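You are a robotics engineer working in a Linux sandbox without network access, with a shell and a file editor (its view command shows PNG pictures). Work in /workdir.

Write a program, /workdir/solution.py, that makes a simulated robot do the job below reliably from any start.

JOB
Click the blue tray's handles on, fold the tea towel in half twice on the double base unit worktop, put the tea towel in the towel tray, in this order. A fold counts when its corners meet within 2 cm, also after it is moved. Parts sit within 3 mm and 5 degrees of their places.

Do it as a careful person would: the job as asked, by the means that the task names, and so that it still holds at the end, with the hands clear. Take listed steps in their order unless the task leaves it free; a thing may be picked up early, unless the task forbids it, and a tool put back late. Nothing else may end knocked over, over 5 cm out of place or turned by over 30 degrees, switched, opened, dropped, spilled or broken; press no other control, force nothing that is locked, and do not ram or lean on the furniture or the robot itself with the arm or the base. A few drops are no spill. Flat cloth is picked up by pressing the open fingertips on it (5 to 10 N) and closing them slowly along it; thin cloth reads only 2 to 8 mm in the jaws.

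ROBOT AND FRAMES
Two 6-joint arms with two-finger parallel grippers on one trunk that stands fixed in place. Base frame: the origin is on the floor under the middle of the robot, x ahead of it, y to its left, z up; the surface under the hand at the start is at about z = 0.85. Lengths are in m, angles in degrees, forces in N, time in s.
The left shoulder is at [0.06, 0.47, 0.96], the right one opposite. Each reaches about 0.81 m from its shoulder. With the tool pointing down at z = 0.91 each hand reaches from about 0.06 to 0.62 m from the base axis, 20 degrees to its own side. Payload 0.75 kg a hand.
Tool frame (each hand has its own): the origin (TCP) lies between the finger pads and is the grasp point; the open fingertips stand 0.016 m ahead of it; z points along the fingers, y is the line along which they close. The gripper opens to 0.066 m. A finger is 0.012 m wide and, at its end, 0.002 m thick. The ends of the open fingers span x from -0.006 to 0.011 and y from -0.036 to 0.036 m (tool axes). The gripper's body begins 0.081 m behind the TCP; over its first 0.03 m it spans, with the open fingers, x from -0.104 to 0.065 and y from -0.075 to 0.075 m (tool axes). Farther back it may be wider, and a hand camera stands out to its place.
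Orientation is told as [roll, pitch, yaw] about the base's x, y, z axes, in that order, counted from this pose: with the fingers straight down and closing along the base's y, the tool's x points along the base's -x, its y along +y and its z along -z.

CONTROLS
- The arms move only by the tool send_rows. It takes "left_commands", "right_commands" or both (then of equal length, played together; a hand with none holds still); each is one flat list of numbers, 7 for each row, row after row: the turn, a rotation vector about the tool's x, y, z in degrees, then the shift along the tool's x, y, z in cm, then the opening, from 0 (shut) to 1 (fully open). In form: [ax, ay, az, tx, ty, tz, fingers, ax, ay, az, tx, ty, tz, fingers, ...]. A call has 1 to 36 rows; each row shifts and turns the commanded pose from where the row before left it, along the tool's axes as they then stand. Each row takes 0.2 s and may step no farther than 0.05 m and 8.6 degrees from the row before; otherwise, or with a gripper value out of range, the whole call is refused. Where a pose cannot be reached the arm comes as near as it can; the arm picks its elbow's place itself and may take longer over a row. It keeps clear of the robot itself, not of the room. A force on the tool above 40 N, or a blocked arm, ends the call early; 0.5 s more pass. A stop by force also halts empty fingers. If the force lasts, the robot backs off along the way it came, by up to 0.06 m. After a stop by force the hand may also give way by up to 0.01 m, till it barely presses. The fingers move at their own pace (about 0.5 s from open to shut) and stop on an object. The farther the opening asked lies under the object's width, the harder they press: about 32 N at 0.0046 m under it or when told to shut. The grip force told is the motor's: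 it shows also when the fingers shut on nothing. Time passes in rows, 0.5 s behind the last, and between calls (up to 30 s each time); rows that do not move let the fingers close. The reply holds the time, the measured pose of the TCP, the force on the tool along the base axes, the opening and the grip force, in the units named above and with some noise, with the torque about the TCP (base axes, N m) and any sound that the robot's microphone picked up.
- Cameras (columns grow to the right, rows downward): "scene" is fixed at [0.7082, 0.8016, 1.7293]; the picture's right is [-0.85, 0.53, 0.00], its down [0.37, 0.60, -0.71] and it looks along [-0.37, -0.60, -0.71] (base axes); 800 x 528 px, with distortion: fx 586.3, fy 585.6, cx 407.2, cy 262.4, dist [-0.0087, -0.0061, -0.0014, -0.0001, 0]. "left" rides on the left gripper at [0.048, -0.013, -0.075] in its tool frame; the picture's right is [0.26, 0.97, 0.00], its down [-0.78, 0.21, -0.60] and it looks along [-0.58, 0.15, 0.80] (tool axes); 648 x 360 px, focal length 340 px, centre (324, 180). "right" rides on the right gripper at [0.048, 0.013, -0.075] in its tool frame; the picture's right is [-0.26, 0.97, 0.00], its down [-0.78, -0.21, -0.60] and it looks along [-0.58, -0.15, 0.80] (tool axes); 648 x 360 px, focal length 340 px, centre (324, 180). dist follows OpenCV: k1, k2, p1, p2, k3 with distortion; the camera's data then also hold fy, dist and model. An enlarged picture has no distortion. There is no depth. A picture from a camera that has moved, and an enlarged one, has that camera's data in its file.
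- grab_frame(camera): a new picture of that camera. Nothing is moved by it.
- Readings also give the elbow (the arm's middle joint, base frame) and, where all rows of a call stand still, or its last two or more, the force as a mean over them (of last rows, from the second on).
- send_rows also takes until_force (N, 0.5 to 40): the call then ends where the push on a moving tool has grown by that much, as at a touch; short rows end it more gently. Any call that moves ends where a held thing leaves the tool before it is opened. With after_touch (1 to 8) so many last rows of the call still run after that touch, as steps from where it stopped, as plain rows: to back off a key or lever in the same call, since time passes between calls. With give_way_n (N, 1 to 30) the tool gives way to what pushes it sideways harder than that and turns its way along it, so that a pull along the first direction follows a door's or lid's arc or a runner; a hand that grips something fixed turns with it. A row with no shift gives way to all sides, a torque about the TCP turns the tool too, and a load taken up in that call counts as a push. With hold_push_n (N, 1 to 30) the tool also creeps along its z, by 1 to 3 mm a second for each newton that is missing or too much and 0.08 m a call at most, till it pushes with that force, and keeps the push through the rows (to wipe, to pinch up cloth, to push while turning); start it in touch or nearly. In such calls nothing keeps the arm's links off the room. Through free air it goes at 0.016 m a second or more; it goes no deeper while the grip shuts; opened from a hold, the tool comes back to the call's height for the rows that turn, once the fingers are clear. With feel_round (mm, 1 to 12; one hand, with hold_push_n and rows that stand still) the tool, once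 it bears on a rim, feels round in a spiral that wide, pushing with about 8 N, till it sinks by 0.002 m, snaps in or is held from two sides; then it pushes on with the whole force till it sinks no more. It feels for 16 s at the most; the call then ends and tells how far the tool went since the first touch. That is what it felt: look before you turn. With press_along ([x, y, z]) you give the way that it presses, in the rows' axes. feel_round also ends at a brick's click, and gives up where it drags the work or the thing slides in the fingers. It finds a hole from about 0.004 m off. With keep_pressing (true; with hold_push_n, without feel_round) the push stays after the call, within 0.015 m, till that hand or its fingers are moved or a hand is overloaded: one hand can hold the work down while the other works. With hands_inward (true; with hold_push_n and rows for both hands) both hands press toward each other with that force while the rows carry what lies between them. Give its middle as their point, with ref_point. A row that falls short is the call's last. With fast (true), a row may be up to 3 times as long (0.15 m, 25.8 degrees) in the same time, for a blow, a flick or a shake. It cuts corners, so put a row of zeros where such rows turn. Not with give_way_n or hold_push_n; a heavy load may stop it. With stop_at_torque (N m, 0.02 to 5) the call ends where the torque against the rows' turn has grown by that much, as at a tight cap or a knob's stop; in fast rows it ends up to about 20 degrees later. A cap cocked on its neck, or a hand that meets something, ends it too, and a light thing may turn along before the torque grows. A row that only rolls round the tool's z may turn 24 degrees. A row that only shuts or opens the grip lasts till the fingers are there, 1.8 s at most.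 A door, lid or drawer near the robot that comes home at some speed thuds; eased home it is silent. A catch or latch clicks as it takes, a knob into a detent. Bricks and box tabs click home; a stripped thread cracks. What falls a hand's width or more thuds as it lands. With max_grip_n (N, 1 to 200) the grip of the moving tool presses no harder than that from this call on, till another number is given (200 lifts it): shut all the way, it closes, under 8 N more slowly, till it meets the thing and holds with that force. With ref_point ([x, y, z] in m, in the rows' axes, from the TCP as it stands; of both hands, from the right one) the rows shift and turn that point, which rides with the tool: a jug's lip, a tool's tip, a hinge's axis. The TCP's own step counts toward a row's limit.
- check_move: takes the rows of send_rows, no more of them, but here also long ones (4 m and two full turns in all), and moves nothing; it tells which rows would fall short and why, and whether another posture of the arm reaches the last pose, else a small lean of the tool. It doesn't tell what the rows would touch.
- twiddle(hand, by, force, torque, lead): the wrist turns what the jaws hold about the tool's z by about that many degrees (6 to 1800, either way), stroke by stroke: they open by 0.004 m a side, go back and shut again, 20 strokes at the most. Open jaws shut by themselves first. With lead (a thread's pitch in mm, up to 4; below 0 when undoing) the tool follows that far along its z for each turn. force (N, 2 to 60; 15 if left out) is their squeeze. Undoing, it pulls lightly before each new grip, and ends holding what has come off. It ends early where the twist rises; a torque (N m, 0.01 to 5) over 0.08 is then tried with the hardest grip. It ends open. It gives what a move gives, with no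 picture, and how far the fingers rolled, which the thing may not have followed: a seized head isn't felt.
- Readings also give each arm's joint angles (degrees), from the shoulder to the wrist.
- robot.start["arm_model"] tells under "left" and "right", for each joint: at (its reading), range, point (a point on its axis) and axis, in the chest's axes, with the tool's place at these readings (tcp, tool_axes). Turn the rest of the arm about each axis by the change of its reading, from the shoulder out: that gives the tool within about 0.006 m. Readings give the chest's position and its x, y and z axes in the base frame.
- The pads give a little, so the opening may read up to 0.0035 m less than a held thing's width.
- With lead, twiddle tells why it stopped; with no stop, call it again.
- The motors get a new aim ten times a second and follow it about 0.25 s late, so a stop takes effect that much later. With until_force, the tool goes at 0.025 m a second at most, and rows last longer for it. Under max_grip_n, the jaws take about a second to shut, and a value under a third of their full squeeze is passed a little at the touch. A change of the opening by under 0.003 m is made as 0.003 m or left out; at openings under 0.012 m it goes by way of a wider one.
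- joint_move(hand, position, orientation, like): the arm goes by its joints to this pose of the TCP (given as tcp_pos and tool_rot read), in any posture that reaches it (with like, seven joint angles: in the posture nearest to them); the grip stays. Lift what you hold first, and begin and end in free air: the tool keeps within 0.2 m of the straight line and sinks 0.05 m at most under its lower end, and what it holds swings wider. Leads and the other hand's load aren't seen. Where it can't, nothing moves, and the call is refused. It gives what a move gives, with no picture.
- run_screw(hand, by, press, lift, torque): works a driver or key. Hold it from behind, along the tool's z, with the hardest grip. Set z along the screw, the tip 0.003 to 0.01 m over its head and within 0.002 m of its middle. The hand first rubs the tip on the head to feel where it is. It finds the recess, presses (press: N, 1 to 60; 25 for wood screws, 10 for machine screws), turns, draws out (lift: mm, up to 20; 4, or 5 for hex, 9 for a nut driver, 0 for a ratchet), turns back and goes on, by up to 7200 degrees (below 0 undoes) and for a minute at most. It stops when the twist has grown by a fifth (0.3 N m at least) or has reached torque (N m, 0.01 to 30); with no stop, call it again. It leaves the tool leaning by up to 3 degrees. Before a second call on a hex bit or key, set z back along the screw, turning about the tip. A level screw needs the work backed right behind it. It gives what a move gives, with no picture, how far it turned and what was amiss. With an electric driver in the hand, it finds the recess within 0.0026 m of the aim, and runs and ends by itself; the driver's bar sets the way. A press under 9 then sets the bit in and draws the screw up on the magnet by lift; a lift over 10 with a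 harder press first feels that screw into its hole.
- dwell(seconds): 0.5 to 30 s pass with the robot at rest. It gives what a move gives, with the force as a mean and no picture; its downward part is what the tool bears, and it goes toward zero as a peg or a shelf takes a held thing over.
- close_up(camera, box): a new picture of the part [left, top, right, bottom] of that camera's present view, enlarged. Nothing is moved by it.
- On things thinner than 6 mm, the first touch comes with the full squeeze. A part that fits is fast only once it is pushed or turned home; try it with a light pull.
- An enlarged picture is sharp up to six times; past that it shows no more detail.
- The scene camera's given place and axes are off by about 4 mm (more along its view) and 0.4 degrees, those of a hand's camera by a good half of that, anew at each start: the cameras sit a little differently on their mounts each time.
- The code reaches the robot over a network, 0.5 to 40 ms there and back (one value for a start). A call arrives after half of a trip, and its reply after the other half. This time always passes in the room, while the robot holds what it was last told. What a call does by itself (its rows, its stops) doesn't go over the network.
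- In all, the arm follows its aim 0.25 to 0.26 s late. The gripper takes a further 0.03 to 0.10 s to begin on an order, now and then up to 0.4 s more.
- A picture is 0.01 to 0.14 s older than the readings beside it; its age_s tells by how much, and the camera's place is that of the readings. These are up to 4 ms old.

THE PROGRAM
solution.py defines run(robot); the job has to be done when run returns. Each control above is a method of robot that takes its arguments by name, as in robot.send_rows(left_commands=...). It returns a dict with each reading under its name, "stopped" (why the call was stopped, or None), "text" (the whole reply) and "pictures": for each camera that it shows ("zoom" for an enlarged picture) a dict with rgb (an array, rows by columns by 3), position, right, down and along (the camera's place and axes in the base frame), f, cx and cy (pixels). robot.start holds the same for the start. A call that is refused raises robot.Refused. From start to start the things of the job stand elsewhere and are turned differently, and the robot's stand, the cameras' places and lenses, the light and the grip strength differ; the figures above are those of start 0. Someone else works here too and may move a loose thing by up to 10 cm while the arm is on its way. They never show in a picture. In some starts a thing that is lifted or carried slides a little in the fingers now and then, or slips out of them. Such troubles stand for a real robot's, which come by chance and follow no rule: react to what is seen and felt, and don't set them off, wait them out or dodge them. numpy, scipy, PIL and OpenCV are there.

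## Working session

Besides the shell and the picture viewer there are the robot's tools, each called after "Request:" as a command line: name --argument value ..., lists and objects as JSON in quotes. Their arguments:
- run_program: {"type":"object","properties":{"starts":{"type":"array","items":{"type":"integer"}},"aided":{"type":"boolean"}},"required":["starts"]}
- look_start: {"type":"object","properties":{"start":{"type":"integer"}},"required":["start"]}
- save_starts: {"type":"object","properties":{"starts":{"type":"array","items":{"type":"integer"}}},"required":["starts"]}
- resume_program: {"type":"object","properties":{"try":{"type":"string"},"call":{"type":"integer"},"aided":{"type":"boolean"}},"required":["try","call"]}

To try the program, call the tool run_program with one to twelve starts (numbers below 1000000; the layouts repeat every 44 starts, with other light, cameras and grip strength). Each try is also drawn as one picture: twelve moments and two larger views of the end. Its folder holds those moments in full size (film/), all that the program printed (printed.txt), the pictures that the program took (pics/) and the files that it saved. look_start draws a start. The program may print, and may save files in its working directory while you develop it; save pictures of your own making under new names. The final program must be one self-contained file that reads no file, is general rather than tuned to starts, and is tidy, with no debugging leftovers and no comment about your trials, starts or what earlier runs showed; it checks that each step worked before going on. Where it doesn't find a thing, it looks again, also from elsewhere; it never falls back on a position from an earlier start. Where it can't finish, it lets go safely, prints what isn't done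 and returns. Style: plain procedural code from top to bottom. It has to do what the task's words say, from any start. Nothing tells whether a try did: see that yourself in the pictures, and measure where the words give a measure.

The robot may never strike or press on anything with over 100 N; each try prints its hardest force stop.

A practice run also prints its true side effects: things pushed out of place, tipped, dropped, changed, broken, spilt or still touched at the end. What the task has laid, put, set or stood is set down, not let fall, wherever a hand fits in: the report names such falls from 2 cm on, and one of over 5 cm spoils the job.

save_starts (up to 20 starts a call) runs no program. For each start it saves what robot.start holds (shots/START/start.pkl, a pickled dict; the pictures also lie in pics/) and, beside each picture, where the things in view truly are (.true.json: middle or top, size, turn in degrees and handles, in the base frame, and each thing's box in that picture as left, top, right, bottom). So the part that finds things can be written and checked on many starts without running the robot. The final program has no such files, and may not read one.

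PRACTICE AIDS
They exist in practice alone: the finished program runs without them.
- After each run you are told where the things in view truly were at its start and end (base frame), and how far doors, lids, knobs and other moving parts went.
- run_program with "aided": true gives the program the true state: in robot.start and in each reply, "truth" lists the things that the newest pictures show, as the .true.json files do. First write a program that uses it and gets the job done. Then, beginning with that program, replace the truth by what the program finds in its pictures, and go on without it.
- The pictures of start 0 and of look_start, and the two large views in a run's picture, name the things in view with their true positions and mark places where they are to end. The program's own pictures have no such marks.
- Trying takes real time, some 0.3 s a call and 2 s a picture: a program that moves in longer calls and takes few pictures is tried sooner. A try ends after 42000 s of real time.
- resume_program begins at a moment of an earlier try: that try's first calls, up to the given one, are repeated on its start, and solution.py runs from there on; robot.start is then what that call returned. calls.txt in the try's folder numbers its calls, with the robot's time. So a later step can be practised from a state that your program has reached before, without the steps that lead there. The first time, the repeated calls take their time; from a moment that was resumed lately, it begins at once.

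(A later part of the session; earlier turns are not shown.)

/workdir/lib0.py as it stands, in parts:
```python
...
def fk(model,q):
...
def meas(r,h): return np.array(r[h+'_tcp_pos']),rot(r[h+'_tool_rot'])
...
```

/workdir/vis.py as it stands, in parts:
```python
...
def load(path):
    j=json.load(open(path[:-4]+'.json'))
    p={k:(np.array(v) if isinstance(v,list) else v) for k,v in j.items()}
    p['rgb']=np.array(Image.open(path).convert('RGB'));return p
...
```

View /workdir/start0/pics/000_scene.png

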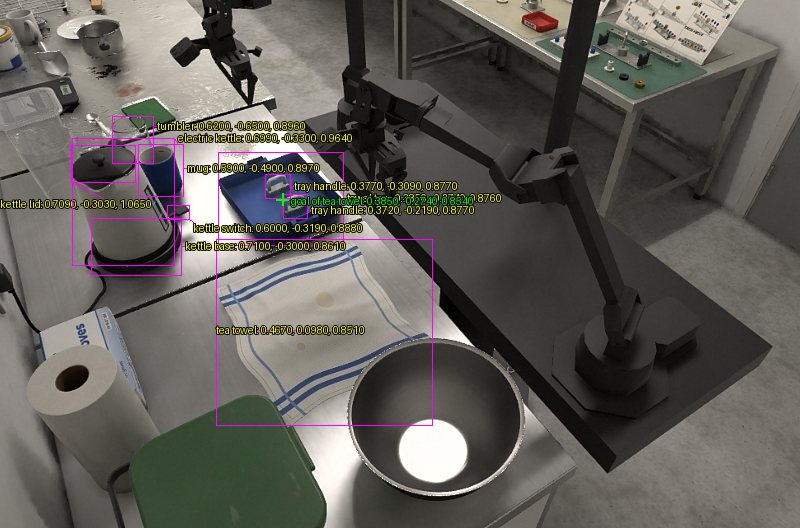

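View /workdir/runs/008_start44/film.png

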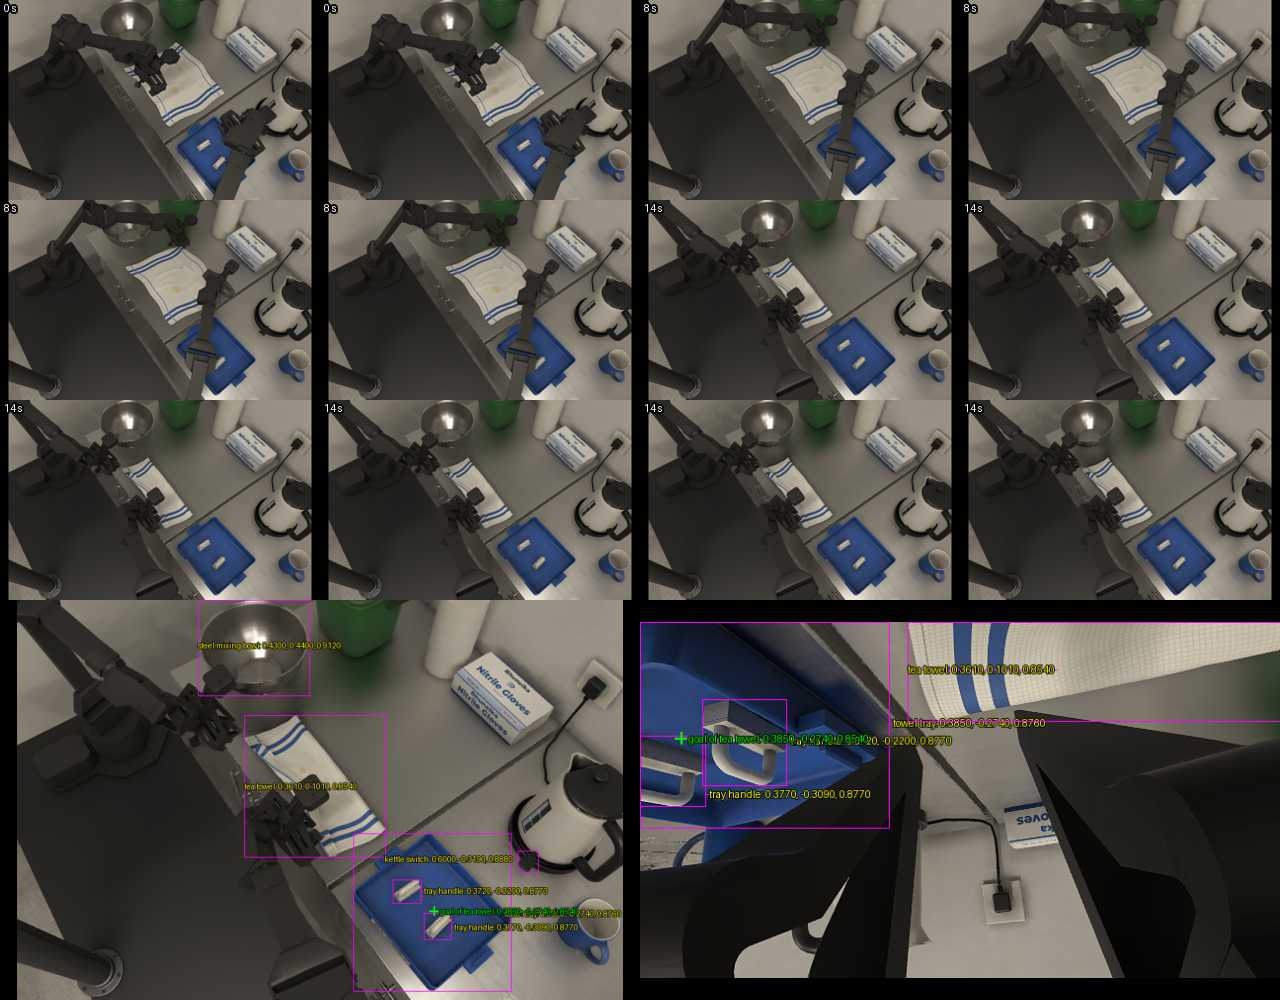

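```bash
cd /workdir; cat > stiff.py <<'E'
import pickle,numpy as np
from lib0 import *
np.set_printoptions(precision=3,suppress=True,linewidth=170)
for s in (0,44,88):
    model,L=pickle.load(open(f'runs/009_start{s}/log.pkl','rb'))
    m=model['right'];X=[];Y=[]
    for k,c,r in L:
        p,R=c['right'];pm,Rm=meas(r,'right');q=r['right_joint angles']
        _,_,J=fk(m,q)
        e=np.r_[p-pm,Rot.from_matrix(R@Rm.T).as_rotvec()]
        dq=np.linalg.solve(J,e)
        F=np.r_[r.get('right_mean force',r['right_contact_force']),r['right_ft_torque']]
        X.append(dq);Y.append(-J.T@F)
    X=np.array(X);Y=np.array(Y)
    for nm,sl in(('a',slice(1,26)),('b',slice(28,53)),('c',slice(55,108))):
        out=[]
        for j in range(6):
            A=np.c_[X[sl,j],np.ones(len(X[sl]))];c,*_=np.linalg.lstsq(A,Y[sl,j],rcond=None)
            out.append((round(c[0],1),round(c[1],2),round(np.std(A@c-Y[sl,j]),2)))
        print(s,nm,out)
    print('range dq deg',np.degrees(X[55:108].max(0)-X[55:108].min(0)))
print(m)
print(L[3][2]['text'])
E
python3 stiff.py | sed 's/np.float64//g'; grep towel runs/008_start44/printed.txt | cut -c1-600; grep towel runs/007_start0/printed.txt | cut -c1-600
```

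```text
0 a [((90.3), (-0.4), (0.38)), ((215.7), (-14.68), (2.18)), ((77.7), (12.27), (1.57)), ((6.5), (-0.49), (0.23)), ((-19.2), (0.38), (0.55)), ((0.3), (-0.04), (0.08))]
0 b [((5.6), (-0.15), (0.14)), ((162.1), (-23.18), (1.47)), ((65.5), (10.73), (0.85)), ((-5.2), (0.06), (0.1)), ((30.8), (0.12), (0.31)), ((3.5), (0.28), (0.1))]
0 c [((19.3), (0.01), (0.17)), ((11.5), (-0.02), (0.35)), ((151.0), (1.42), (0.67)), ((11.8), (0.03), (0.12)), ((46.6), (-0.22), (0.57)), ((8.7), (0.04), (0.03))]
range dq deg [0.778 1.248 1.173 0.343 0.924 0.829]
44 a [((72.6), (0.5), (0.43)), ((222.3), (-13.33), (2.38)), ((49.2), (7.94), (1.79)), ((7.0), (-0.49), (0.25)), ((0.3), (-0.85), (0.54)), ((0.6), (-0.02), (0.09))]
44 b [((8.3), (-0.03), (0.13)), ((189.6), (-26.03), (1.4)), ((63.3), (11.1), (1.02)), ((7.1), (-0.07), (0.15)), ((29.2), (-0.46), (0.59)), ((7.8), (0.74), (0.15))]
44 c [((32.2), (0.28), (0.18)), ((3.8), (-0.1), (0.38)), ((140.8), (0.35), (0.4)), ((71.0), (-0.39), (0.16)), ((-99.1), (-0.28), (0.48)), ((11.2), (0.13), (0.03))]
range dq deg [0.949 1.374 1.539 0.135 0.751 1.066]
88 a [((154.1), (1.87), (0.28)), ((164.6), (-9.63), (2.39)), ((30.2), (6.17), (1.78)), ((9.3), (-0.42), (0.18)), ((-3.7), (-0.31), (0.57)), ((0.5), (-0.04), (0.08))]
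88 b [((-9.0), (-0.12), (0.16)), ((167.1), (-25.4), (1.52)), ((58.7), (11.04), (1.1)), ((1.0), (-0.05), (0.12)), ((23.1), (-0.13), (0.41)), ((8.7), (0.85), (0.12))]
88 c [((18.0), (0.03), (0.15)), ((8.3), (-0.04), (0.41)), ((177.7), (2.5), (0.52)), ((78.4), (-0.23), (0.12)), ((-77.8), (0.68), (0.6)), ((12.4), (0.17), (0.03))]
range dq deg [0.806 1.292 1.05  0.134 0.539 0.823]
{'at': [38.3, -1.12, 0.0, 81.5, 0.03, 100.7, 38.1], 'range': [[-175.0, 175.0], [-104.0, 70.0], [0.0, 0.0], [2.0, 178.0], [-175.0, 175.0], [-105.0, 126.0], [-175.0, 175.0]], 'point': [[0.06, -0.47, -0.048], [0.06, -0.47, 0.0], [0.06, -0.47, 0.0], [0.1021, -0.4367, 0.3011], [0.2568, -0.3145, 0.3345], [0.3342, -0.2534, 0.3513], [0.3326, -0.2546, 0.2465]], 'axis': [[0.0, 0.0, 1.0], [-0.6198, 0.7847, 0.0], [0.0, 0.0, 0.0], [-0.6198, 0.7847, 0.0], [0.7737, 0.6111, 0.1672], [-0.6199, 0.7847, 0.0005], [-0.015, -0.0113, -0.9998]], 'slides': [False, False, False, False, False, False, False], 'tcp': [0.3313, -0.2557, 0.1516], 'tool_axes': [[-0.9999, -0.0027, 0.0143], [-0.0028, 0.9999, -0.0112], [-0.0142, -0.0113, -0.9998]]}
time: 7.5
left_tcp_pos: [0.2844, 0.0528, 1.0624]
left_tool_rot: [1.0, 0.6, -0.3]
left_contact_force: [1.4, -2.3, 1.0]
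left_mean force: [0.87, -1.48, 1.04]
left_ft_torque: [0.02, 0.04, 0.01]
left_grip_width: 0.0659
left_grip_force: 0.1
left_joint angles: [61.7, 25.5, 0.0, 53.5, 0.1, 102.1, 61.4]
left_elbow: [0.1471, 0.3092, 1.2049]
right_tcp_pos: [0.5343, -0.1805, 0.87]
right_tool_rot: [-5.8, -19.4, 86.3]
right_contact_force: [1.2, -3.0, 11.2]
right_mean force: [0.24, -2.08, 11.26]
right_ft_torque: [-0.17, 0.58, 0.17]
right_grip_width: 0.0659
right_grip_force: 0.0
right_joint angles: [26.6, 35.9, 0.0, 75.7, 16.7, 54.5, -66.9]
right_elbow: [0.2601, -0.3701, 1.1679]
right joints allow a turn about the tool's z of: [240.0, -100.0]
chest position: [-0.0002, 0.0001, 0.9602]
chest axes: [[1.0, 0.0, 0.0003], [0.0, 1.0, 0.0], [-0.0003, 0.0, 1.0]]
   towel {'centre': [0.477, 0.099, 0.851], 'top_z': 0.86, 'own_corners': [[0.316, 0.294, 0.855], [0.321, -0.071, 0.854], [0.618, -0.061, 0.85], [0.608, 0.262, 0.851]], 'lies_open': 0.99}
   towel {'centre': [0.367, 0.105, 0.855], 'top_z': 0.874, 'own_corners': [[0.293, 0.294, 0.855], [0.314, -0.068, 0.855], [0.325, -0.047, 0.852], [0.327, 0.24, 0.856]], 'lies_open': 0.45}
   towel {'centre': [0.361, 0.101, 0.854], 'top_z': 0.877, 'own_corners': [[0.297, 0.294, 0.855], [0.298, -0.071, 0.852], [0.311, -0.064, 0.855], [0.33, 0.239, 0.863]], 'lies_open': 0.46}
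   towel {'centre': [0.495, 0.102, 0.852], 'top_z': 0.866, 'own_corners': [[0.321, 0.282, 0.855], [0.358, -0.081, 0.854], [0.639, -0.062, 0.854], [0.612, 0.266, 0.851]], 'lies_open': 0.95}
   towel {'centre': [0.463, 0.102, 0.871], 'top_z': 0.935, 'own_corners': [[0.316, 0.284, 0.855], [0.345, -0.079, 0.854], [0.551, -0.059, 0.887], [0.53, 0.263, 0.906]], 'lies_open': 0.7}
   towel {'centre': [0.428, 0.107, 0.899], 'top_z': 0.994, 'own_corners': [[0.308, 0.286, 0.855], [0.35, -0.075, 0.854], [0.484, -0.055, 0.946], [0.465, 0.266, 0.964]], 'lies_open': 0.49}
   towel {'centre': [0.392, 0.108, 0.875], 'top_z': 0.947, 'own_corners': [[0.306, 0.287, 0.855], [0.352, -0.074, 0.854], [0.414, -0.052, 0.899], [0.398, 0.269, 0.917]], 'lies_open': 0.38}
   towel {'centre': [0.366, 0.108, 0.854], 'top_z': 0.876, 'own_corners': [[0.304, 0.286, 0.855], [0.349, -0.074, 0.854], [0.355, -0.055, 0.854], [0.324, 0.274, 0.861]], 'lies_open': 0.44}
   towel {'centre': [0.366, 0.114, 0.854], 'top_z': 0.869, 'own_corners': [[0.305, 0.294, 0.851], [0.347, -0.065, 0.853], [0.36, -0.044, 0.857], [0.318, 0.292, 0.861]], 'lies_open': 0.45}
   towel {'centre': [0.365, 0.115, 0.854], 'top_z': 0.869, 'own_corners': [[0.304, 0.296, 0.853], [0.348, -0.067, 0.853], [0.36, -0.05, 0.854], [0.319, 0.294, 0.863]], 'lies_open': 0.46}
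```

```bash
cd /workdir; cat > stiff.py <<'E'
import pickle,numpy as np
from lib0 import *
from scipy.optimize import least_squares
np.set_printoptions(precision=2,suppress=True,linewidth=170)
D=[]
for s in (0,44,88):
    model,L=pickle.load(open(f'runs/009_start{s}/log.pkl','rb'))
    m=model['right'];prev=None
    for i,(k,c,r) in enumerate(L[:54]):
        if 'right_mean force' not in r: continue
        p,R=c['right'];pm,Rm=meas(r,'right');q=r['right_joint angles']
        _,_,J=fk(m,q)
        e=np.r_[p-pm,Rot.from_matrix(R@Rm.T).as_rotvec()]
        F=np.r_[r['right_mean force'],r['right_ft_torque']]
        if prev is not None and i-prev[0]==2:
            D.append((J,e-prev[1],F-prev[2]))
            if s==0: print(i,(e-prev[1])[:3]*1000,np.degrees(e-prev[1])[3:],F-prev[2],'| abs',F)
        prev=(i,e,F)
def res(x):
    return np.concatenate([((-np.linalg.solve(J.T,np.exp(x)*np.linalg.solve(J,e)))-F)/[.5,.5,.5,.05,.05,.05] for J,e,F in D]+[(x-np.log([300,400,300,50,50,15]))*1])
o=least_squares(res,np.log([300,400,300,50,50,15]),loss='soft_l1');print(np.exp(o.x),np.std(o.fun))
E
python3 stiff.py
```

```text
5 [ 0.   0.1 -7.9] [-0.3   0.29  0.1 ] [-3.9  -3.37  6.64  0.    0.38  0.12] | abs [-1.29 -3.65 17.39 -0.12  0.88  0.19]
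10 [-0.1  0.1 -7.9] [-0.4   0.11  0.03] [-2.5  -2.37  7.38 -0.04  0.42  0.12] | abs [-4.13 -4.14 17.91 -0.18  0.81  0.23]
15 [-0.3 -0.1 -7.5] [-0.29  0.3   0.1 ] [-4.63 -2.63  6.67 -0.12 -0.01 -0.09] | abs [-6.32 -3.81 17.66 -0.32 -0.18 -0.27]
20 [-0.3  0.2 -7.5] [-0.47  0.41 -0.07] [-2.32 -1.15  6.97 -0.12 -0.09 -0.08] | abs [-4.83 -2.84 17.41 -0.31 -0.21 -0.22]
25 [ 0.   0.2 -7.6] [-0.47  0.42  0.03] [-1.64 -1.12  3.9  -0.02 -0.09 -0.02] | abs [-2.78 -2.23 16.16 -0.29 -0.17 -0.17]
32 [-0.5  0.1 -6.6] [ 0.11  0.3  -0.1 ] [-5.24  0.86 18.31  0.68  0.12  0.09] | abs [-5.16  0.04 20.35  0.72  0.17  0.14]
37 [-0.6 -0.1 -2.3] [ 0.01  0.2  -0.1 ] [-2.04 -0.16 12.33  0.52  0.06  0.17] | abs [-2.06  0.19 14.57  0.54  0.12  0.17]
42 [-0.7  0.1 -2. ] [0.  0.1 0. ] [-1.91  0.66  8.21 -0.27  0.09 -0.07] | abs [-1.28  1.44 10.54 -0.31  0.14 -0.11]
47 [-0.6  0.7 -2.9] [0. 0. 0.] [-2.26  0.61  9.55 -0.34  0.1  -0.06] | abs [-2.02  1.08 11.77 -0.39  0.17 -0.12]
52 [-0.4  0.4 -4.4] [0.1  0.09 0.2 ] [-2.63 -0.08 12.64 -0.41  0.2  -0.12] | abs [-2.42  0.56 14.53 -0.43  0.23 -0.16]
[  7.02 143.71   0.55  36.39  72.45  41.03] 6.997263516358459
```

```bash
cd /workdir; cat >> stiff.py <<'E'
D2=[d for d in D if d[1][2]<-0.006]
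print(len(D2))
def res(x):
    return np.concatenate([((-np.linalg.solve(J.T,np.exp(x)*np.linalg.solve(J,e)))-F)[:3] for J,e,F in D2]+[(x-np.log([300,400,300,50,50,15]))*1])
o=least_squares(res,np.log([300,400,300,50,50,15]),loss='soft_l1');print(np.exp(o.x),np.std(o.fun))
for J,e,F in D2[:7]:
    print(np.degrees(np.linalg.solve(J,e)),-J.T@F)
    C=J@np.diag(np.exp(-o.x))@J.T;print('   offset for 7N',C@[0,0,-7,0,0,0]*1000)
E
python3 stiff.py | tail -17
```

```text
[  7.02 143.71   0.55  36.39  72.45  41.03] 6.997263516358459
22
[ 57.53 189.49   3.52  43.97 164.5   18.12] 2.040670929909433
[ 0.05  0.84  0.02 -0.06 -0.46 -0.16] [ 0.4   2.88  0.36 -0.1  -0.98 -0.01]
   offset for 7N [-178.92  -87.19 -228.77 -299.86  609.11    3.05]
[ 0.13  0.73  0.19 -0.25 -0.68 -0.01] [ 0.3   3.37  1.01 -0.22 -0.78 -0.02]
   offset for 7N [-171.49  -82.76 -217.04 -289.63  593.5     3.14]
[ 0.05  0.73  0.1  -0.07 -0.42 -0.17] [ 0.03  3.16  0.56 -0.11 -0.86 -0.08]
   offset for 7N [-164.67  -77.98 -211.41 -281.34  587.21    3.1 ]
[ 0.13  0.82 -0.13 -0.28 -0.21  0.22] [-0.03  3.67  1.49 -0.24 -0.32 -0.05]
   offset for 7N [-156.81  -72.59 -204.92 -271.74  579.74    3.05]
[ 0.11  0.92 -0.29 -0.27 -0.1   0.12] [ 0.09  2.06  0.74 -0.11 -0.26  0.01]
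   offset for 7N [-149.45  -66.97 -196.89 -259.07  570.74    2.9 ]
[-0.04  0.91  0.35 -0.01 -0.94  0.17] [-0.04  5.26  2.1  -0.25 -1.21  0.11]
   offset for 7N [-180.05   22.56 -115.23   60.97  478.17   -1.73]
[ 0.1   0.66  0.34 -0.14 -0.85 -0.18] [ 0.57  4.47  2.24 -0.33 -0.31 -0.05]
   offset for 7N [-176.1   -88.57 -228.9  -307.56  605.31    3.05]
```

```bash
cd /workdir; cat > lib1.py <<'E'
import numpy as np
from scipy.spatial.transform import Rotation as Rot

HANDS = ('left', 'right')
TOP = 0.85
UP = np.array([0., 0., 1.])
DOWN = np.diag([-1., 1., -1.])
TIP = np.array([0.005, 0., 0.016])
JAW = 0.066
STIFF = np.array([150., 230., 170., 40., 60., 20.])
aim, opening, state = {}, {}, {}


def turn(axis, degrees):
    return Rot.from_rotvec(np.asarray(axis, float) * np.radians(degrees)).as_matrix()


def angle(A, B):
    return np.degrees(Rot.from_matrix(A.T @ B).magnitude())


def lean(yaw, tilt):
    return turn(UP, yaw) @ turn([0, 1, 0], -tilt) @ DOWN


def rolled(R, degrees):
    axis = np.cross(R[:, 1], UP)
    return turn(axis / np.linalg.norm(axis), degrees) @ R


def pose(hand):
    R = Rot.from_euler('xyz', state[hand + '_tool_rot'], degrees=True).as_matrix() @ DOWN
    return np.array(state[hand + '_tcp_pos']), R


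def tip(hand):
    p, R = pose(hand)
    return p + R @ TIP


def at_tip(point, R):
    return np.asarray(point, float) - R @ TIP, R


def begin(robot):
    state.update(robot.start)
    for hand in HANDS:
        aim[hand] = pose(hand)
        opening[hand] = min(1., state[hand + '_grip_width'] / JAW + 0.01)


def forward(hand, q):
    model = state['arm_model'][hand]
    R, t, joints = np.eye(3), np.zeros(3), []
    for a, p, q0, qi in zip(np.array(model['axis']), np.array(model['point']), model['at'], q):
        if a.any():
            a = a / np.linalg.norm(a)
            joints.append((R @ a, R @ p + t))
            Ri = turn(a, qi - q0)
            t, R = t + R @ (p - Ri @ p), R @ Ri
    P = R @ model['tcp'] + t
    J = np.array([np.r_[np.cross(a, P - p), a] for a, p in joints]).T
    return P + state['chest position'], R @ np.array(model['tool_axes']).T, J


def inverse(hand, p, R, q=None):
    q = np.array(state[hand + '_joint angles'] if q is None else q, float)
    limits = np.array(state['arm_model'][hand]['range'])
    for _ in range(60):
        P, Rq, J = forward(hand, q)
        e = np.r_[p - P, 0.2 * Rot.from_matrix(R @ Rq.T).as_rotvec()]
        if np.linalg.norm(e) < 2e-4:
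            return q
        J[3:] *= 0.2
        dq = np.linalg.solve(J.T @ J + 1e-4 * np.eye(6), J.T @ e)
        q[[0, 1, 3, 4, 5, 6]] += np.degrees(dq * min(1, 0.3 / np.abs(dq).max()))
        q = np.clip(q, limits[:, 0], limits[:, 1])
    return None


def sink(hand, force):
    J = forward(hand, state[hand + '_joint angles'])[2][:3]
    return (J / STIFF) @ J.T @ (-force * UP)


def play(robot, paths, **options):
    """paths: for each hand one (place, axes, opening) a row."""
    count = max(len(path) for path in paths.values())
    for first in range(0, count, 36):
        rows = {}
        for hand, path in paths.items():
            rows[hand + '_commands'] = flat = []
            for i in range(first, min(count, first + 36)):
                p, R, g = path[min(i, len(path) - 1)]
                p0, R0 = aim[hand]
                flat += [float(v) for v in np.r_[Rot.from_matrix(R0.T @ R).as_rotvec(degrees=True), R0.T @ (p - p0) * 100, g]]
                aim[hand], opening[hand] = (np.array(p), R), g
        state.update(robot.send_rows(**rows, **options))
        for hand in paths:
            p, R = pose(hand)
            if state['stopped'] or np.linalg.norm(p - aim[hand][0]) > 0.035 or angle(R, aim[hand][1]) > 4:
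                log('   RESYNC', hand, state['stopped'], np.round(p - aim[hand][0], 4), round(angle(R, aim[hand][1]), 1), extra())
                aim[hand] = p, R
        if state['stopped']:
            return False
    return True


def between(start, end, count):
    (p0, R0, g0), (p1, R1, g1) = start, end
    spin = Rot.from_matrix(R0.T @ R1).as_rotvec()
    return [(p0 + (p1 - p0) * s, R0 @ Rot.from_rotvec(spin * s).as_matrix(), g0 + (g1 - g0) * s) for s in np.arange(1, count + 1) / count]


def move(robot, *legs, step=0.04, rest=0, **options):
    """Each leg gives, by hand, (place, axes) or (place, axes, opening); the hands go together."""
    hands = [hand for hand in HANDS if any(hand in leg for leg in legs)]
    paths = {hand: [(*aim[hand], opening[hand])] for hand in hands}
    for leg in legs:
        ends = {hand: (*leg[hand], paths[hand][-1][2])[:3] if hand in leg else paths[hand][-1] for hand in hands}
        count = max(max(np.linalg.norm(ends[h][0] - paths[h][-1][0]) / step, angle(ends[h][1], paths[h][-1][1]) / 7.5, 1) for h in hands)
        for hand in hands:
            paths[hand] += between(paths[hand][-1], ends[hand], int(np.ceil(count - 1e-6)))
    return play(robot, {hand: path[1:] + path[-1:] * rest for hand, path in paths.items()}, **options)


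# ---- dev helpers
import os, re, pickle
LOGF = []
def log(*a):
    if not LOGF: LOGF.append(open('log.txt', 'w'))
    np.set_printoptions(precision=4, suppress=True, linewidth=200)
    print('%.1f' % state.get('time', 0), *a, file=LOGF[0], flush=True)
def extra(): return ' | '.join(l for l in state['text'].split('\n') if not l.startswith(('left', 'right', 'chest', 'time')))
def show(tag, hands=HANDS):
    for h in hands:
        log(tag, h, 'tip', tip(h), 'lag', np.round((aim[h][0] - pose(h)[0]) * 1000, 1), 'roll', round(np.degrees(np.arcsin(pose(h)[1][2, 1])), 2), 'F', state[h + '_contact_force'], 'T', state[h + '_ft_torque'], 'w', state[h + '_grip_width'], state[h + '_grip_force'], extra())
def variant(): return int(re.search(r'start(\d+)', os.getcwd()).group(1)) // 44
def truth(name): return [t for t in state['truth'] if t['name'] == name]
def proj(pic, P):
    d = np.asarray(P, float) - pic['position']; z = d @ pic['along']
    return np.stack([pic['cx'] + pic['f'] * (d @ pic['right']) / z, pic['cy'] + pic['f'] * (d @ pic['down']) / z], -1)
def snap(robot, tag, P, w=330):
    u, v = proj(robot.start['pictures']['scene'], P)
    u = np.clip(u, w / 2, 800 - w / 2); v = np.clip(v, w * .33, 528 - w * .33)
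    r = robot.close_up(camera='scene', box=[int(x) for x in (u - w / 2, v - w * .33, u + w / 2, v + w * .33)])
    state['truth'] = r['truth']
    t = truth('tea towel')
    if not t: log(tag, 'no towel'); return None
    c = np.array(t[0]['own_corners'])
    log(tag, 'TOWEL', c.tolist(), 'L', (c[3] - c[0]) * 1000, 'R', (c[2] - c[1]) * 1000, 'max %.0f' % (1000 * np.linalg.norm(c[:, None] - c, axis=2).max()), {k: v for k, v in t[0].items() if k not in ('name', 'corners', 'own_corners', 'box')})
    return c
E
cat > exp.py <<'E'

def pinch(robot, spots, width, force=7, shut=0.005):
    g = width / JAW
    hands = list(spots)
    move(robot, {h: (*at_tip(P + 0.04 * UP, rolled(R, 6)), 1.) for h, (P, R) in spots.items()})
    move(robot, {h: at_tip(P + 0.02 * UP, rolled(R, 6)) for h, (P, R) in spots.items()}, step=0.02)
    show('above', hands)
    lag = {h: (aim[h][0] - pose(h)[0]) for h in hands}
    z, rl = {h: [] for h in hands}, {h: [] for h in hands}
    for a in (6, -6):
        move(robot, {h: at_tip(P + 0.0035 * UP + lag[h] + sink(h, 4), rolled(R, a)) for h, (P, R) in spots.items()}, step=0.012)
        show('probe', hands)
        for h in hands:
            z[h].append(tip(h)[2]); rl[h].append(pose(h)[1][2, 1])
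    lev = {}
    for h, (P, R) in spots.items():
        s = (rl[h][0] + rl[h][1]) / 2 - (z[h][0] - z[h][1]) / (2 * 0.034)
        z0 = z[h][0] - 0.034 * (rl[h][0] - s)
        lev[h] = rolled(R, np.degrees(s))
        log('LEVEL', h, 'roll', np.degrees(s), 'z0', z0)
    move(robot, {h: (*at_tip(P + 0.02 * UP, lev[h]), g) for h, (P, R) in spots.items()})
    move(robot, {h: at_tip(P + lag[h] + sink(h, force), lev[h]) for h, (P, R) in spots.items()}, step=0.012)
    show('press', hands)
    k = int(width / shut)
    play(robot, {h: [(aim[h][0] + 0.00003 * (-1) ** i * UP, aim[h][1], g * max(0, 1 - (i + 1) / k)) for i in range(k + 2)] for h in hands})
    show('shut', hands)
    return lev


def run(robot):
    begin(robot); v = variant() % 6
    width = [0.04, 0.03, 0.055, 0.04, 0.04, 0.02][v]
    way = [-1, -1, -1, 1, -1, -1][v]
    roll = [0, 0, 0, 0, 30, 0][v]
    c = np.array(truth('tea towel')[0]['own_corners']); mid = c.mean(0)
    A, B = (c[0] + c[3]) / 2, (c[1] + c[2]) / 2
    u = (A - B) * [1, 1, 0]; u /= np.linalg.norm(u); yaw = np.degrees(np.arctan2(u[1], u[0]))
    n = np.cross(u, UP)
    A[2] = B[2] = TOP
    spots = {'left': (A - 0.06 * u, lean(yaw - 180, -5)), 'right': (B + 0.06 * u, lean(yaw, 20))}
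    move(robot, {h: at_tip(P + 0.18 * UP, R) for h, (P, R) in spots.items()})
    lev = pinch(robot, spots, width)
    snap(robot, 'pinched', mid)
    T = {h: spots[h][0] for h in HANDS}
    move(robot, {h: at_tip(T[h] + 0.19 * UP, lev[h]) for h in HANDS}, step=0.025)
    show('up'); snap(robot, 'up', mid + 0.08 * UP)
    x0 = (0.47 if way < 0 else 0.31) - mid[0]
    legs = []
    for d, z, r in ((-0.02, 0.18, 0), (0.0, 0.155, 0), (0.035, 0.125, 0.3), (0.075, 0.085, 0.6), (0.115, 0.045, 1), (0.15, 0.015, 1), (0.16, 0.006, 1)):
        legs.append({h: at_tip(T[h] + n * (x0 + way * d) + z * UP, turn(u, -way * r * roll) @ lev[h]) for h in HANDS})
    move(robot, *legs[:4], step=0.025); snap(robot, 'half', mid)
    move(robot, *legs[4:], step=0.025); show('down'); snap(robot, 'down', mid)
    move(robot, {h: (aim[h][0] + 0.004 * UP, aim[h][1], 0.3) for h in HANDS}, {h: (aim[h][0] + 0.06 * UP, aim[h][1], 0.4) for h in HANDS}, step=0.02)
    move(robot, {'left': at_tip([0.33, 0.28, 1.08], lean(-60, 0)), 'right': at_tip([0.35, -0.2, 1.05], lean(60, 0))})
    c = snap(robot, 'FOLD1', mid)
    # second fold, left hand
    A, B = (c[0] + c[3]) / 2, (c[1] + c[2]) / 2
    u = (A - B) * [1, 1, 0]; u /= np.linalg.norm(u); yaw = np.degrees(np.arctan2(u[1], u[0])); n = np.cross(u, UP)
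    P = (A + B) / 2 + way * n * 0.075; P[2] = TOP + 0.002
    R = lean(yaw - 90, 5)
    move(robot, {'left': at_tip(P + 0.15 * UP, R)})
    lev = pinch(robot, {'left': (P, R)}, width)['left']
    snap(robot, 'pinched2', P)
    move(robot, {'left': at_tip(P + 0.22 * UP, lev)}, step=0.025)
    show('up2', ['left']); snap(robot, 'up2', P + 0.08 * UP)
    legs = [{'left': at_tip(P + u * (0.05 - d) + z * UP, turn(n, -r * roll) @ lev)} for d, z, r in ((-0.02, 0.21, 0), (0.0, 0.185, 0), (0.04, 0.15, 0.3), (0.09, 0.10, 0.6), (0.14, 0.05, 1), (0.175, 0.015, 1), (0.185, 0.006, 1))]
    move(robot, *legs, step=0.025); show('down2', ['left']); snap(robot, 'down2', P)
    h = 'left'
    move(robot, {h: (aim[h][0] + 0.004 * UP, aim[h][1], 0.35)}, {h: (aim[h][0] + 0.06 * UP, aim[h][1], 0.45)}, step=0.02)
    move(robot, {'left': at_tip([0.30, 0.28, 1.08], lean(-30, 0))})
    snap(robot, 'FOLD2', P, 250)
E
cat lib1.py exp.py > solution.py; python3 -c "import solution"; python3 - <<'E'
import sys; sys.path.insert(0,'/workdir')
from lib1 import *
R=lean(90,20); print(rolled(R,6)[2,1], np.sin(np.radians(6)))
print((turn([0,1,0],30)@lean(90,0))[:,2])
print((turn([1,0,0],-30)@lean(0,0))[:,2])
E
```

```text
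0.10452846326765346 0.10452846326765347
[-0.5        0.        -0.8660254]
[ 0.        -0.5       -0.8660254]
```

```bash
cd /workdir; sed -i 's/turn(u, -way \* r \* roll)/turn(u, way * r * roll)/; s/turn(n, -r \* roll)/turn(n, r * roll)/' exp.py; cat lib1.py exp.py > solution.py
```

```text
(no output)
```

Request:
run_program --starts '[0,44,88,132,176,220]' --aided true

```text
start 0: the program ran to its end; ended at 52 s after 34 calls; force stops 0; side effects: none; picture: runs/010_start0/film.png
truly, at the start (base frame, m): towel tray middle [0.385, -0.274, 0.876], turned -87.0 degrees; tray handle middle [0.372, -0.219, 0.877], turned -91.0 degrees; tray handle middle [0.377, -0.309, 0.877], turned -83.0 degrees; tea towel middle [0.467, 0.098, 0.851], its own corners [[0.305, 0.292, 0.855], [0.31, -0.071, 0.854], [0.611, -0.084, 0.852], [0.606, 0.28, 0.851]], 100% lying open; double base unit worktop top [0.598, 0.235, 0.85], turned -90.0 degrees; cloth tray top [0.385, -0.274, 0.854], turned -87.0 degrees; kettle switch middle [0.6, -0.319, 0.888], turned to 0.0 degrees (shut 0.0, open 14.0); mug middle [0.59, -0.49, 0.897], turned -120.0 degrees; kettle lid middle [0.709, -0.303, 1.065], turned to -0.0 degrees (shut 0.0, open 82.0); electric kettle middle [0.699, -0.33, 0.964], turned -110.0 degrees; kettle base middle [0.71, -0.3, 0.861], turned -110.0 degrees; tumbler middle [0.62, -0.65, 0.896], turned -90.0 degrees
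truly, at the end (base frame, m): towel tray middle [0.385, -0.274, 0.876], turned -87.0 degrees; tray handle middle [0.372, -0.219, 0.877], turned -91.0 degrees; tray handle middle [0.377, -0.309, 0.877], turned -83.0 degrees; tea towel middle [0.376, 0.017, 0.867], its own corners [[0.335, -0.018, 0.852], [0.337, 0.094, 0.866], [0.396, 0.088, 0.851], [0.398, 0.095, 0.853]], 25% lying open; double base unit worktop top [0.598, 0.235, 0.85], turned -90.0 degrees; cloth tray top [0.385, -0.274, 0.854], turned -87.0 degrees; steel mixing bowl middle [0.43, 0.44, 0.912], turned -90.0 degrees; kettle switch middle [0.6, -0.319, 0.888], turned to 0.0 degrees (shut 0.0, open 14.0); kettle lid middle [0.709, -0.303, 1.065], turned to -0.0 degrees (shut 0.0, open 82.0); electric kettle middle [0.699, -0.33, 0.964], turned -110.0 degrees; mug middle [0.59, -0.49, 0.897], turned -120.0 degrees; kettle base middle [0.71, -0.3, 0.861], turned -110.0 degrees
truly, parts that move: kettle switch turns from 0 (shut) to 14 (open) degrees: 0 at the start, 0 to 0 on the way, 0 at the end; kettle lid turns from 0 (shut) to 82 (open) degrees: -0 at the start, -0 to -0 on the way, -0 at the end; food waste caddy lid turns from 0 (shut) to 108 (open) degrees: -0 at the start, -0 to -0 on the way, -0 at the end; food waste caddy handle turns from -94 (shut) to 94 (open) degrees: -94 at the start, -94 to -94 on the way, -94 at the end; left double base unit door turns from 0 (shut) to 108 (open) degrees: 0 at the start, 0 to 0 on the way, 0 at the end

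start 44: the program ran to its end; ended at 49 s after 34 calls; force stops 0; side effects: none; picture: runs/010_start44/film.png
truly, at the start (base frame, m): towel tray middle [0.385, -0.274, 0.876], turned -87.0 degrees; tray handle middle [0.372, -0.22, 0.877], turned -91.0 degrees; tray handle middle [0.377, -0.309, 0.877], turned -83.0 degrees; tea towel middle [0.467, 0.098, 0.851], its own corners [[0.305, 0.292, 0.855], [0.31, -0.071, 0.854], [0.611, -0.084, 0.852], [0.606, 0.28, 0.851]], 100% lying open; double base unit worktop top [0.598, 0.235, 0.85], turned -90.0 degrees; cloth tray top [0.385, -0.274, 0.854], turned -87.0 degrees; kettle switch middle [0.6, -0.319, 0.888], turned to 0.0 degrees (shut 0.0, open 14.0); kettle lid middle [0.709, -0.304, 1.065], turned to -0.0 degrees (shut 0.0, open 82.0); mug middle [0.59, -0.49, 0.897], turned -120.0 degrees; electric kettle middle [0.699, -0.33, 0.964], turned -110.0 degrees; kettle base middle [0.71, -0.3, 0.861], turned -110.0 degrees; top drawer middle [0.528, -0.425, 0.726], slid to 0.0 (shut 0.0, open 0.565)
truly, at the end (base frame, m): towel tray middle [0.385, -0.274, 0.876], turned -87.0 degrees; tray handle middle [0.372, -0.22, 0.877], turned -91.0 degrees; tray handle middle [0.377, -0.309, 0.877], turned -83.0 degrees; tea towel middle [0.362, 0.058, 0.862], its own corners [[0.334, 0.115, 0.851], [0.399, 0.061, 0.851], [0.38, 0.144, 0.852], [0.382, 0.145, 0.853]], 26% lying open; double base unit worktop top [0.598, 0.235, 0.85], turned -90.0 degrees; steel mixing bowl middle [0.43, 0.44, 0.912], turned -90.0 degrees; kettle switch middle [0.6, -0.319, 0.888], turned to 0.0 degrees (shut 0.0, open 14.0); kettle lid middle [0.709, -0.304, 1.065], turned to -0.0 degrees (shut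 0.0, open 82.0); electric kettle middle [0.699, -0.33, 0.964], turned -110.0 degrees; mug middle [0.59, -0.49, 0.897], turned -120.0 degrees; kettle base middle [0.71, -0.3, 0.861], turned -110.0 degrees; food waste caddy lid middle [0.729, 0.43, 1.045], turned to -0.0 degrees (shut 0.0, open 108.0)
truly, parts that move: kettle switch turns from 0 (shut) to 14 (open) degrees: 0 at the start, 0 to 0 on the way, 0 at the end; kettle lid turns from 0 (shut) to 82 (open) degrees: -0 at the start, -0 to -0 on the way, -0 at the end; top drawer slides from 0 (shut) to 565 (open) mm: 0 at the start, 0 to 0 on the way, 0 at the end; food waste caddy lid turns from 0 (shut) to 108 (open) degrees: -0 at the start, -0 to -0 on the way, -0 at the end; food waste caddy handle turns from -94 (shut) to 94 (open) degrees: -94 at the start, -94 to -94 on the way, -94 at the end; right double base unit door turns from 0 (shut) to 108 (open) degrees: 0 at the start, 0 to 0 on the way, 0 at the end; left double base unit door turns from 0 (shut) to 108 (open) degrees: 0 at the start, 0 to 0 on the way, 0 at the end

start 88: the program ran to its end; ended at 62 s after 34 calls; force stops 0; side effects: none; picture: runs/010_start88/film.png
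truly, at the start (base frame, m): towel tray middle [0.385, -0.274, 0.876], turned -87.0 degrees; tray handle middle [0.372, -0.22, 0.877], turned -91.0 degrees; tray handle middle [0.377, -0.309, 0.877], turned -83.0 degrees; tea towel middle [0.467, 0.098, 0.851], its own corners [[0.305, 0.292, 0.855], [0.31, -0.071, 0.854], [0.611, -0.084, 0.852], [0.606, 0.28, 0.851]], 100% lying open; double base unit worktop top [0.598, 0.235, 0.85], turned -90.0 degrees; cloth tray top [0.385, -0.274, 0.854], turned -87.0 degrees; kettle switch middle [0.6, -0.319, 0.888], turned to 0.0 degrees (shut 0.0, open 14.0); kettle lid middle [0.709, -0.304, 1.065], turned to -0.0 degrees (shut 0.0, open 82.0); mug middle [0.59, -0.49, 0.897], turned -120.0 degrees; electric kettle middle [0.699, -0.33, 0.964], turned -110.0 degrees; steel mixing bowl middle [0.43, 0.44, 0.912], turned -90.0 degrees
truly, at the end (base frame, m): towel tray middle [0.385, -0.274, 0.876], turned -87.0 degrees; tray handle middle [0.372, -0.22, 0.877], turned -91.0 degrees; tray handle middle [0.377, -0.309, 0.877], turned -83.0 degrees; tea towel middle [0.375, 0.034, 0.858], its own corners [[0.408, 0.139, 0.854], [0.408, 0.132, 0.859], [0.418, 0.074, 0.853], [0.443, 0.127, 0.851]], 28% lying open; double base unit worktop top [0.598, 0.235, 0.85], turned -90.0 degrees; steel mixing bowl middle [0.43, 0.44, 0.912], turned -90.0 degrees; kettle switch middle [0.6, -0.319, 0.888], turned to 0.0 degrees (shut 0.0, open 14.0); kettle lid middle [0.709, -0.304, 1.065], turned to -0.0 degrees (shut 0.0, open 82.0); electric kettle middle [0.699, -0.33, 0.964], turned -110.0 degrees; mug middle [0.59, -0.49, 0.897], turned -120.0 degrees; kettle base middle [0.71, -0.3, 0.861], turned -110.0 degrees; food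 waste caddy lid middle [0.729, 0.43, 1.045], turned to -0.0 degrees (shut 0.0, open 108.0)
truly, parts that move: kettle switch turns from 0 (shut) to 14 (open) degrees: 0 at the start, 0 to 0 on the way, 0 at the end; kettle lid turns from 0 (shut) to 82 (open) degrees: -0 at the start, -0 to -0 on the way, -0 at the end; food waste caddy lid turns from 0 (shut) to 108 (open) degrees: -0 at the start, -0 to -0 on the way, -0 at the end; food waste caddy handle turns from -94 (shut) to 94 (open) degrees: -94 at the start, -94 to -94 on the way, -94 at the end; left double base unit door turns from 0 (shut) to 108 (open) degrees: 0 at the start, 0 to 0 on the way, 0 at the end

start 132: the program ran to its end; ended at 53 s after 34 calls; force stops 1, the hardest at 40 N; side effects: none; picture: runs/010_start132/film.png
truly, at the start (base frame, m): towel tray middle [0.385, -0.274, 0.876], turned -87.0 degrees; tray handle middle [0.372, -0.22, 0.877], turned -91.0 degrees; tray handle middle [0.377, -0.309, 0.877], turned -83.0 degrees; tea towel middle [0.467, 0.098, 0.851], its own corners [[0.305, 0.292, 0.855], [0.31, -0.071, 0.854], [0.611, -0.084, 0.852], [0.606, 0.28, 0.851]], 100% lying open; double base unit worktop top [0.598, 0.235, 0.85], turned -90.0 degrees; cloth tray top [0.385, -0.274, 0.854], turned -87.0 degrees; kettle switch middle [0.6, -0.319, 0.888], turned to 0.0 degrees (shut 0.0, open 14.0)
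truly, at the end (base frame, m): towel tray middle [0.385, -0.274, 0.876], turned -87.0 degrees; tray handle middle [0.372, -0.22, 0.877], turned -91.0 degrees; tray handle middle [0.377, -0.309, 0.877], turned -83.0 degrees; tea towel middle [0.423, -0.021, 0.861], its own corners [[0.354, 0.129, 0.855], [0.385, -0.031, 0.851], [0.464, -0.059, 0.853], [0.536, -0.01, 0.851]], 32% lying open; double base unit worktop top [0.598, 0.235, 0.85], turned -90.0 degrees; cloth tray top [0.385, -0.274, 0.854], turned -87.0 degrees; steel mixing bowl middle [0.43, 0.44, 0.912], turned -90.0 degrees; kettle switch middle [0.6, -0.319, 0.888], turned to 0.0 degrees (shut 0.0, open 14.0); kettle lid middle [0.709, -0.304, 1.065], turned to -0.0 degrees (shut 0.0, open 82.0); electric kettle middle [0.699, -0.33, 0.964], turned -110.0 degrees; mug middle [0.59, -0.49, 0.897], turned -120.0 degrees; kettle base middle [0.71, -0.3, 0.861], turned -110.0 degrees
truly, parts that move: kettle switch turns from 0 (shut) to 14 (open) degrees: 0 at the start, 0 to 0 on the way, 0 at the end; food waste caddy lid turns from 0 (shut) to 108 (open) degrees: -0 at the start, -0 to -0 on the way, -0 at the end; kettle lid turns from 0 (shut) to 82 (open) degrees: -0 at the start, -0 to -0 on the way, -0 at the end; food waste caddy handle turns from -94 (shut) to 94 (open) degrees: -94 at the start, -94 to -94 on the way, -94 at the end; top drawer slides from 0 (shut) to 565 (open) mm: 0 at the start, 0 to 0 on the way, 0 at the end; second drawer slides from 0 (shut) to 565 (open) mm: 0 at the start, 0 to 0 on the way, 0 at the end

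start 176: the program ran to its end; ended at 43 s after 34 calls; force stops 0; side effects: none; picture: runs/010_start176/film.png
truly, at the start (base frame, m): towel tray middle [0.385, -0.274, 0.876], turned -87.0 degrees; tray handle middle [0.372, -0.22, 0.877], turned -91.0 degrees; tray handle middle [0.377, -0.309, 0.877], turned -83.0 degrees; tea towel middle [0.467, 0.098, 0.851], its own corners [[0.305, 0.292, 0.855], [0.31, -0.071, 0.854], [0.611, -0.084, 0.852], [0.606, 0.28, 0.851]], 100% lying open; double base unit worktop top [0.598, 0.235, 0.85], turned -90.0 degrees; cloth tray top [0.385, -0.274, 0.854], turned -87.0 degrees; kettle switch middle [0.6, -0.319, 0.888], turned to 0.0 degrees (shut 0.0, open 14.0); kettle lid middle [0.709, -0.304, 1.065], turned to -0.0 degrees (shut 0.0, open 82.0)
truly, at the end (base frame, m): towel tray middle [0.385, -0.274, 0.876], turned -87.0 degrees; tray handle middle [0.372, -0.22, 0.877], turned -91.0 degrees; tray handle middle [0.377, -0.309, 0.877], turned -83.0 degrees; tea towel middle [0.383, 0.057, 0.858], its own corners [[0.457, 0.133, 0.852], [0.449, 0.159, 0.854], [0.459, 0.111, 0.851], [0.444, 0.138, 0.853]], 27% lying open; double base unit worktop top [0.598, 0.235, 0.85], turned -90.0 degrees; cloth tray top [0.385, -0.274, 0.854], turned -87.0 degrees; steel mixing bowl middle [0.43, 0.44, 0.912], turned -90.0 degrees; kettle switch middle [0.6, -0.319, 0.888], turned to 0.0 degrees (shut 0.0, open 14.0); kettle lid middle [0.709, -0.304, 1.065], turned to -0.0 degrees (shut 0.0, open 82.0); electric kettle middle [0.699, -0.33, 0.964], turned -110.0 degrees; mug middle [0.59, -0.49, 0.897], turned -120.0 degrees; kettle base middle [0.71, -0.3, 0.861], turned -110.0 degrees
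truly, parts that move: kettle switch turns from 0 (shut) to 14 (open) degrees: 0 at the start, 0 to 0 on the way, 0 at the end; kettle lid turns from 0 (shut) to 82 (open) degrees: -0 at the start, -0 to -0 on the way, -0 at the end; food waste caddy lid turns from 0 (shut) to 108 (open) degrees: -0 at the start, -0 to -0 on the way, -0 at the end; food waste caddy handle turns from -94 (shut) to 94 (open) degrees: -94 at the start, -94 to -94 on the way, -94 at the end; top drawer slides from 0 (shut) to 565 (open) mm: 0 at the start, 0 to 0 on the way, 0 at the end; left double base unit door turns from 0 (shut) to 108 (open) degrees: 0 at the start, 0 to 0 on the way, 0 at the end

start 220: the program ran to its end; ended at 52 s after 34 calls; force stops 0; side effects: none; picture: runs/010_start220/film.png
truly, at the start (base frame, m): towel tray middle [0.385, -0.274, 0.876], turned -87.0 degrees; tray handle middle [0.372, -0.219, 0.877], turned -91.0 degrees; tray handle middle [0.377, -0.309, 0.877], turned -83.0 degrees; tea towel middle [0.467, 0.098, 0.851], its own corners [[0.305, 0.292, 0.855], [0.31, -0.071, 0.854], [0.611, -0.084, 0.852], [0.606, 0.28, 0.851]], 100% lying open; double base unit worktop top [0.598, 0.235, 0.85], turned -90.0 degrees; cloth tray top [0.385, -0.274, 0.854], turned -87.0 degrees; kettle switch middle [0.6, -0.319, 0.888], turned to 0.0 degrees (shut 0.0, open 14.0); mug middle [0.59, -0.49, 0.897], turned -120.0 degrees; electric kettle middle [0.699, -0.33, 0.964], turned -110.0 degrees
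truly, at the end (base frame, m): towel tray middle [0.385, -0.274, 0.876], turned -87.0 degrees; tray handle middle [0.372, -0.219, 0.877], turned -91.0 degrees; tray handle middle [0.377, -0.309, 0.877], turned -83.0 degrees; tea towel middle [0.378, 0.047, 0.857], its own corners [[0.421, 0.135, 0.858], [0.378, 0.163, 0.853], [0.422, 0.083, 0.851], [0.416, 0.145, 0.857]], 28% lying open; double base unit worktop top [0.598, 0.235, 0.85], turned -90.0 degrees; cloth tray top [0.385, -0.274, 0.854], turned -87.0 degrees; steel mixing bowl middle [0.43, 0.44, 0.912], turned -90.0 degrees; kettle switch middle [0.6, -0.319, 0.888], turned to 0.0 degrees (shut 0.0, open 14.0); kettle lid middle [0.709, -0.303, 1.065], turned to -0.0 degrees (shut 0.0, open 82.0); electric kettle middle [0.699, -0.33, 0.964], turned -110.0 degrees; kettle base middle [0.71, -0.3, 0.861], turned -110.0 degrees; top drawer middle [0.528, -0.425, 0.726], slid to 0.0 (shut 0.0, open 0.565)
truly, parts that move: kettle switch turns from 0 (shut) to 14 (open) degrees: 0 at the start, 0 to 0 on the way, 0 at the end; food waste caddy lid turns from 0 (shut) to 108 (open) degrees: -0 at the start, -0 to -0 on the way, -0 at the end; food waste caddy handle turns from -94 (shut) to 94 (open) degrees: -94 at the start, -94 to -94 on the way, -94 at the end; right double base unit door turns from 0 (shut) to 108 (open) degrees: 0 at the start, 0 to 0 on the way, 0 at the end; top drawer slides from 0 (shut) to 565 (open) mm: 0 at the start, 0 to 0 on the way, 0 at the end; left double base unit door turns from 0 (shut) to 108 (open) degrees: 0 at the start, 0 to 0 on the way, 0 at the end; kettle lid turns from 0 (shut) to 82 (open) degrees: -0 at the start, -0 to -0 on the way, -0 at the end
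```

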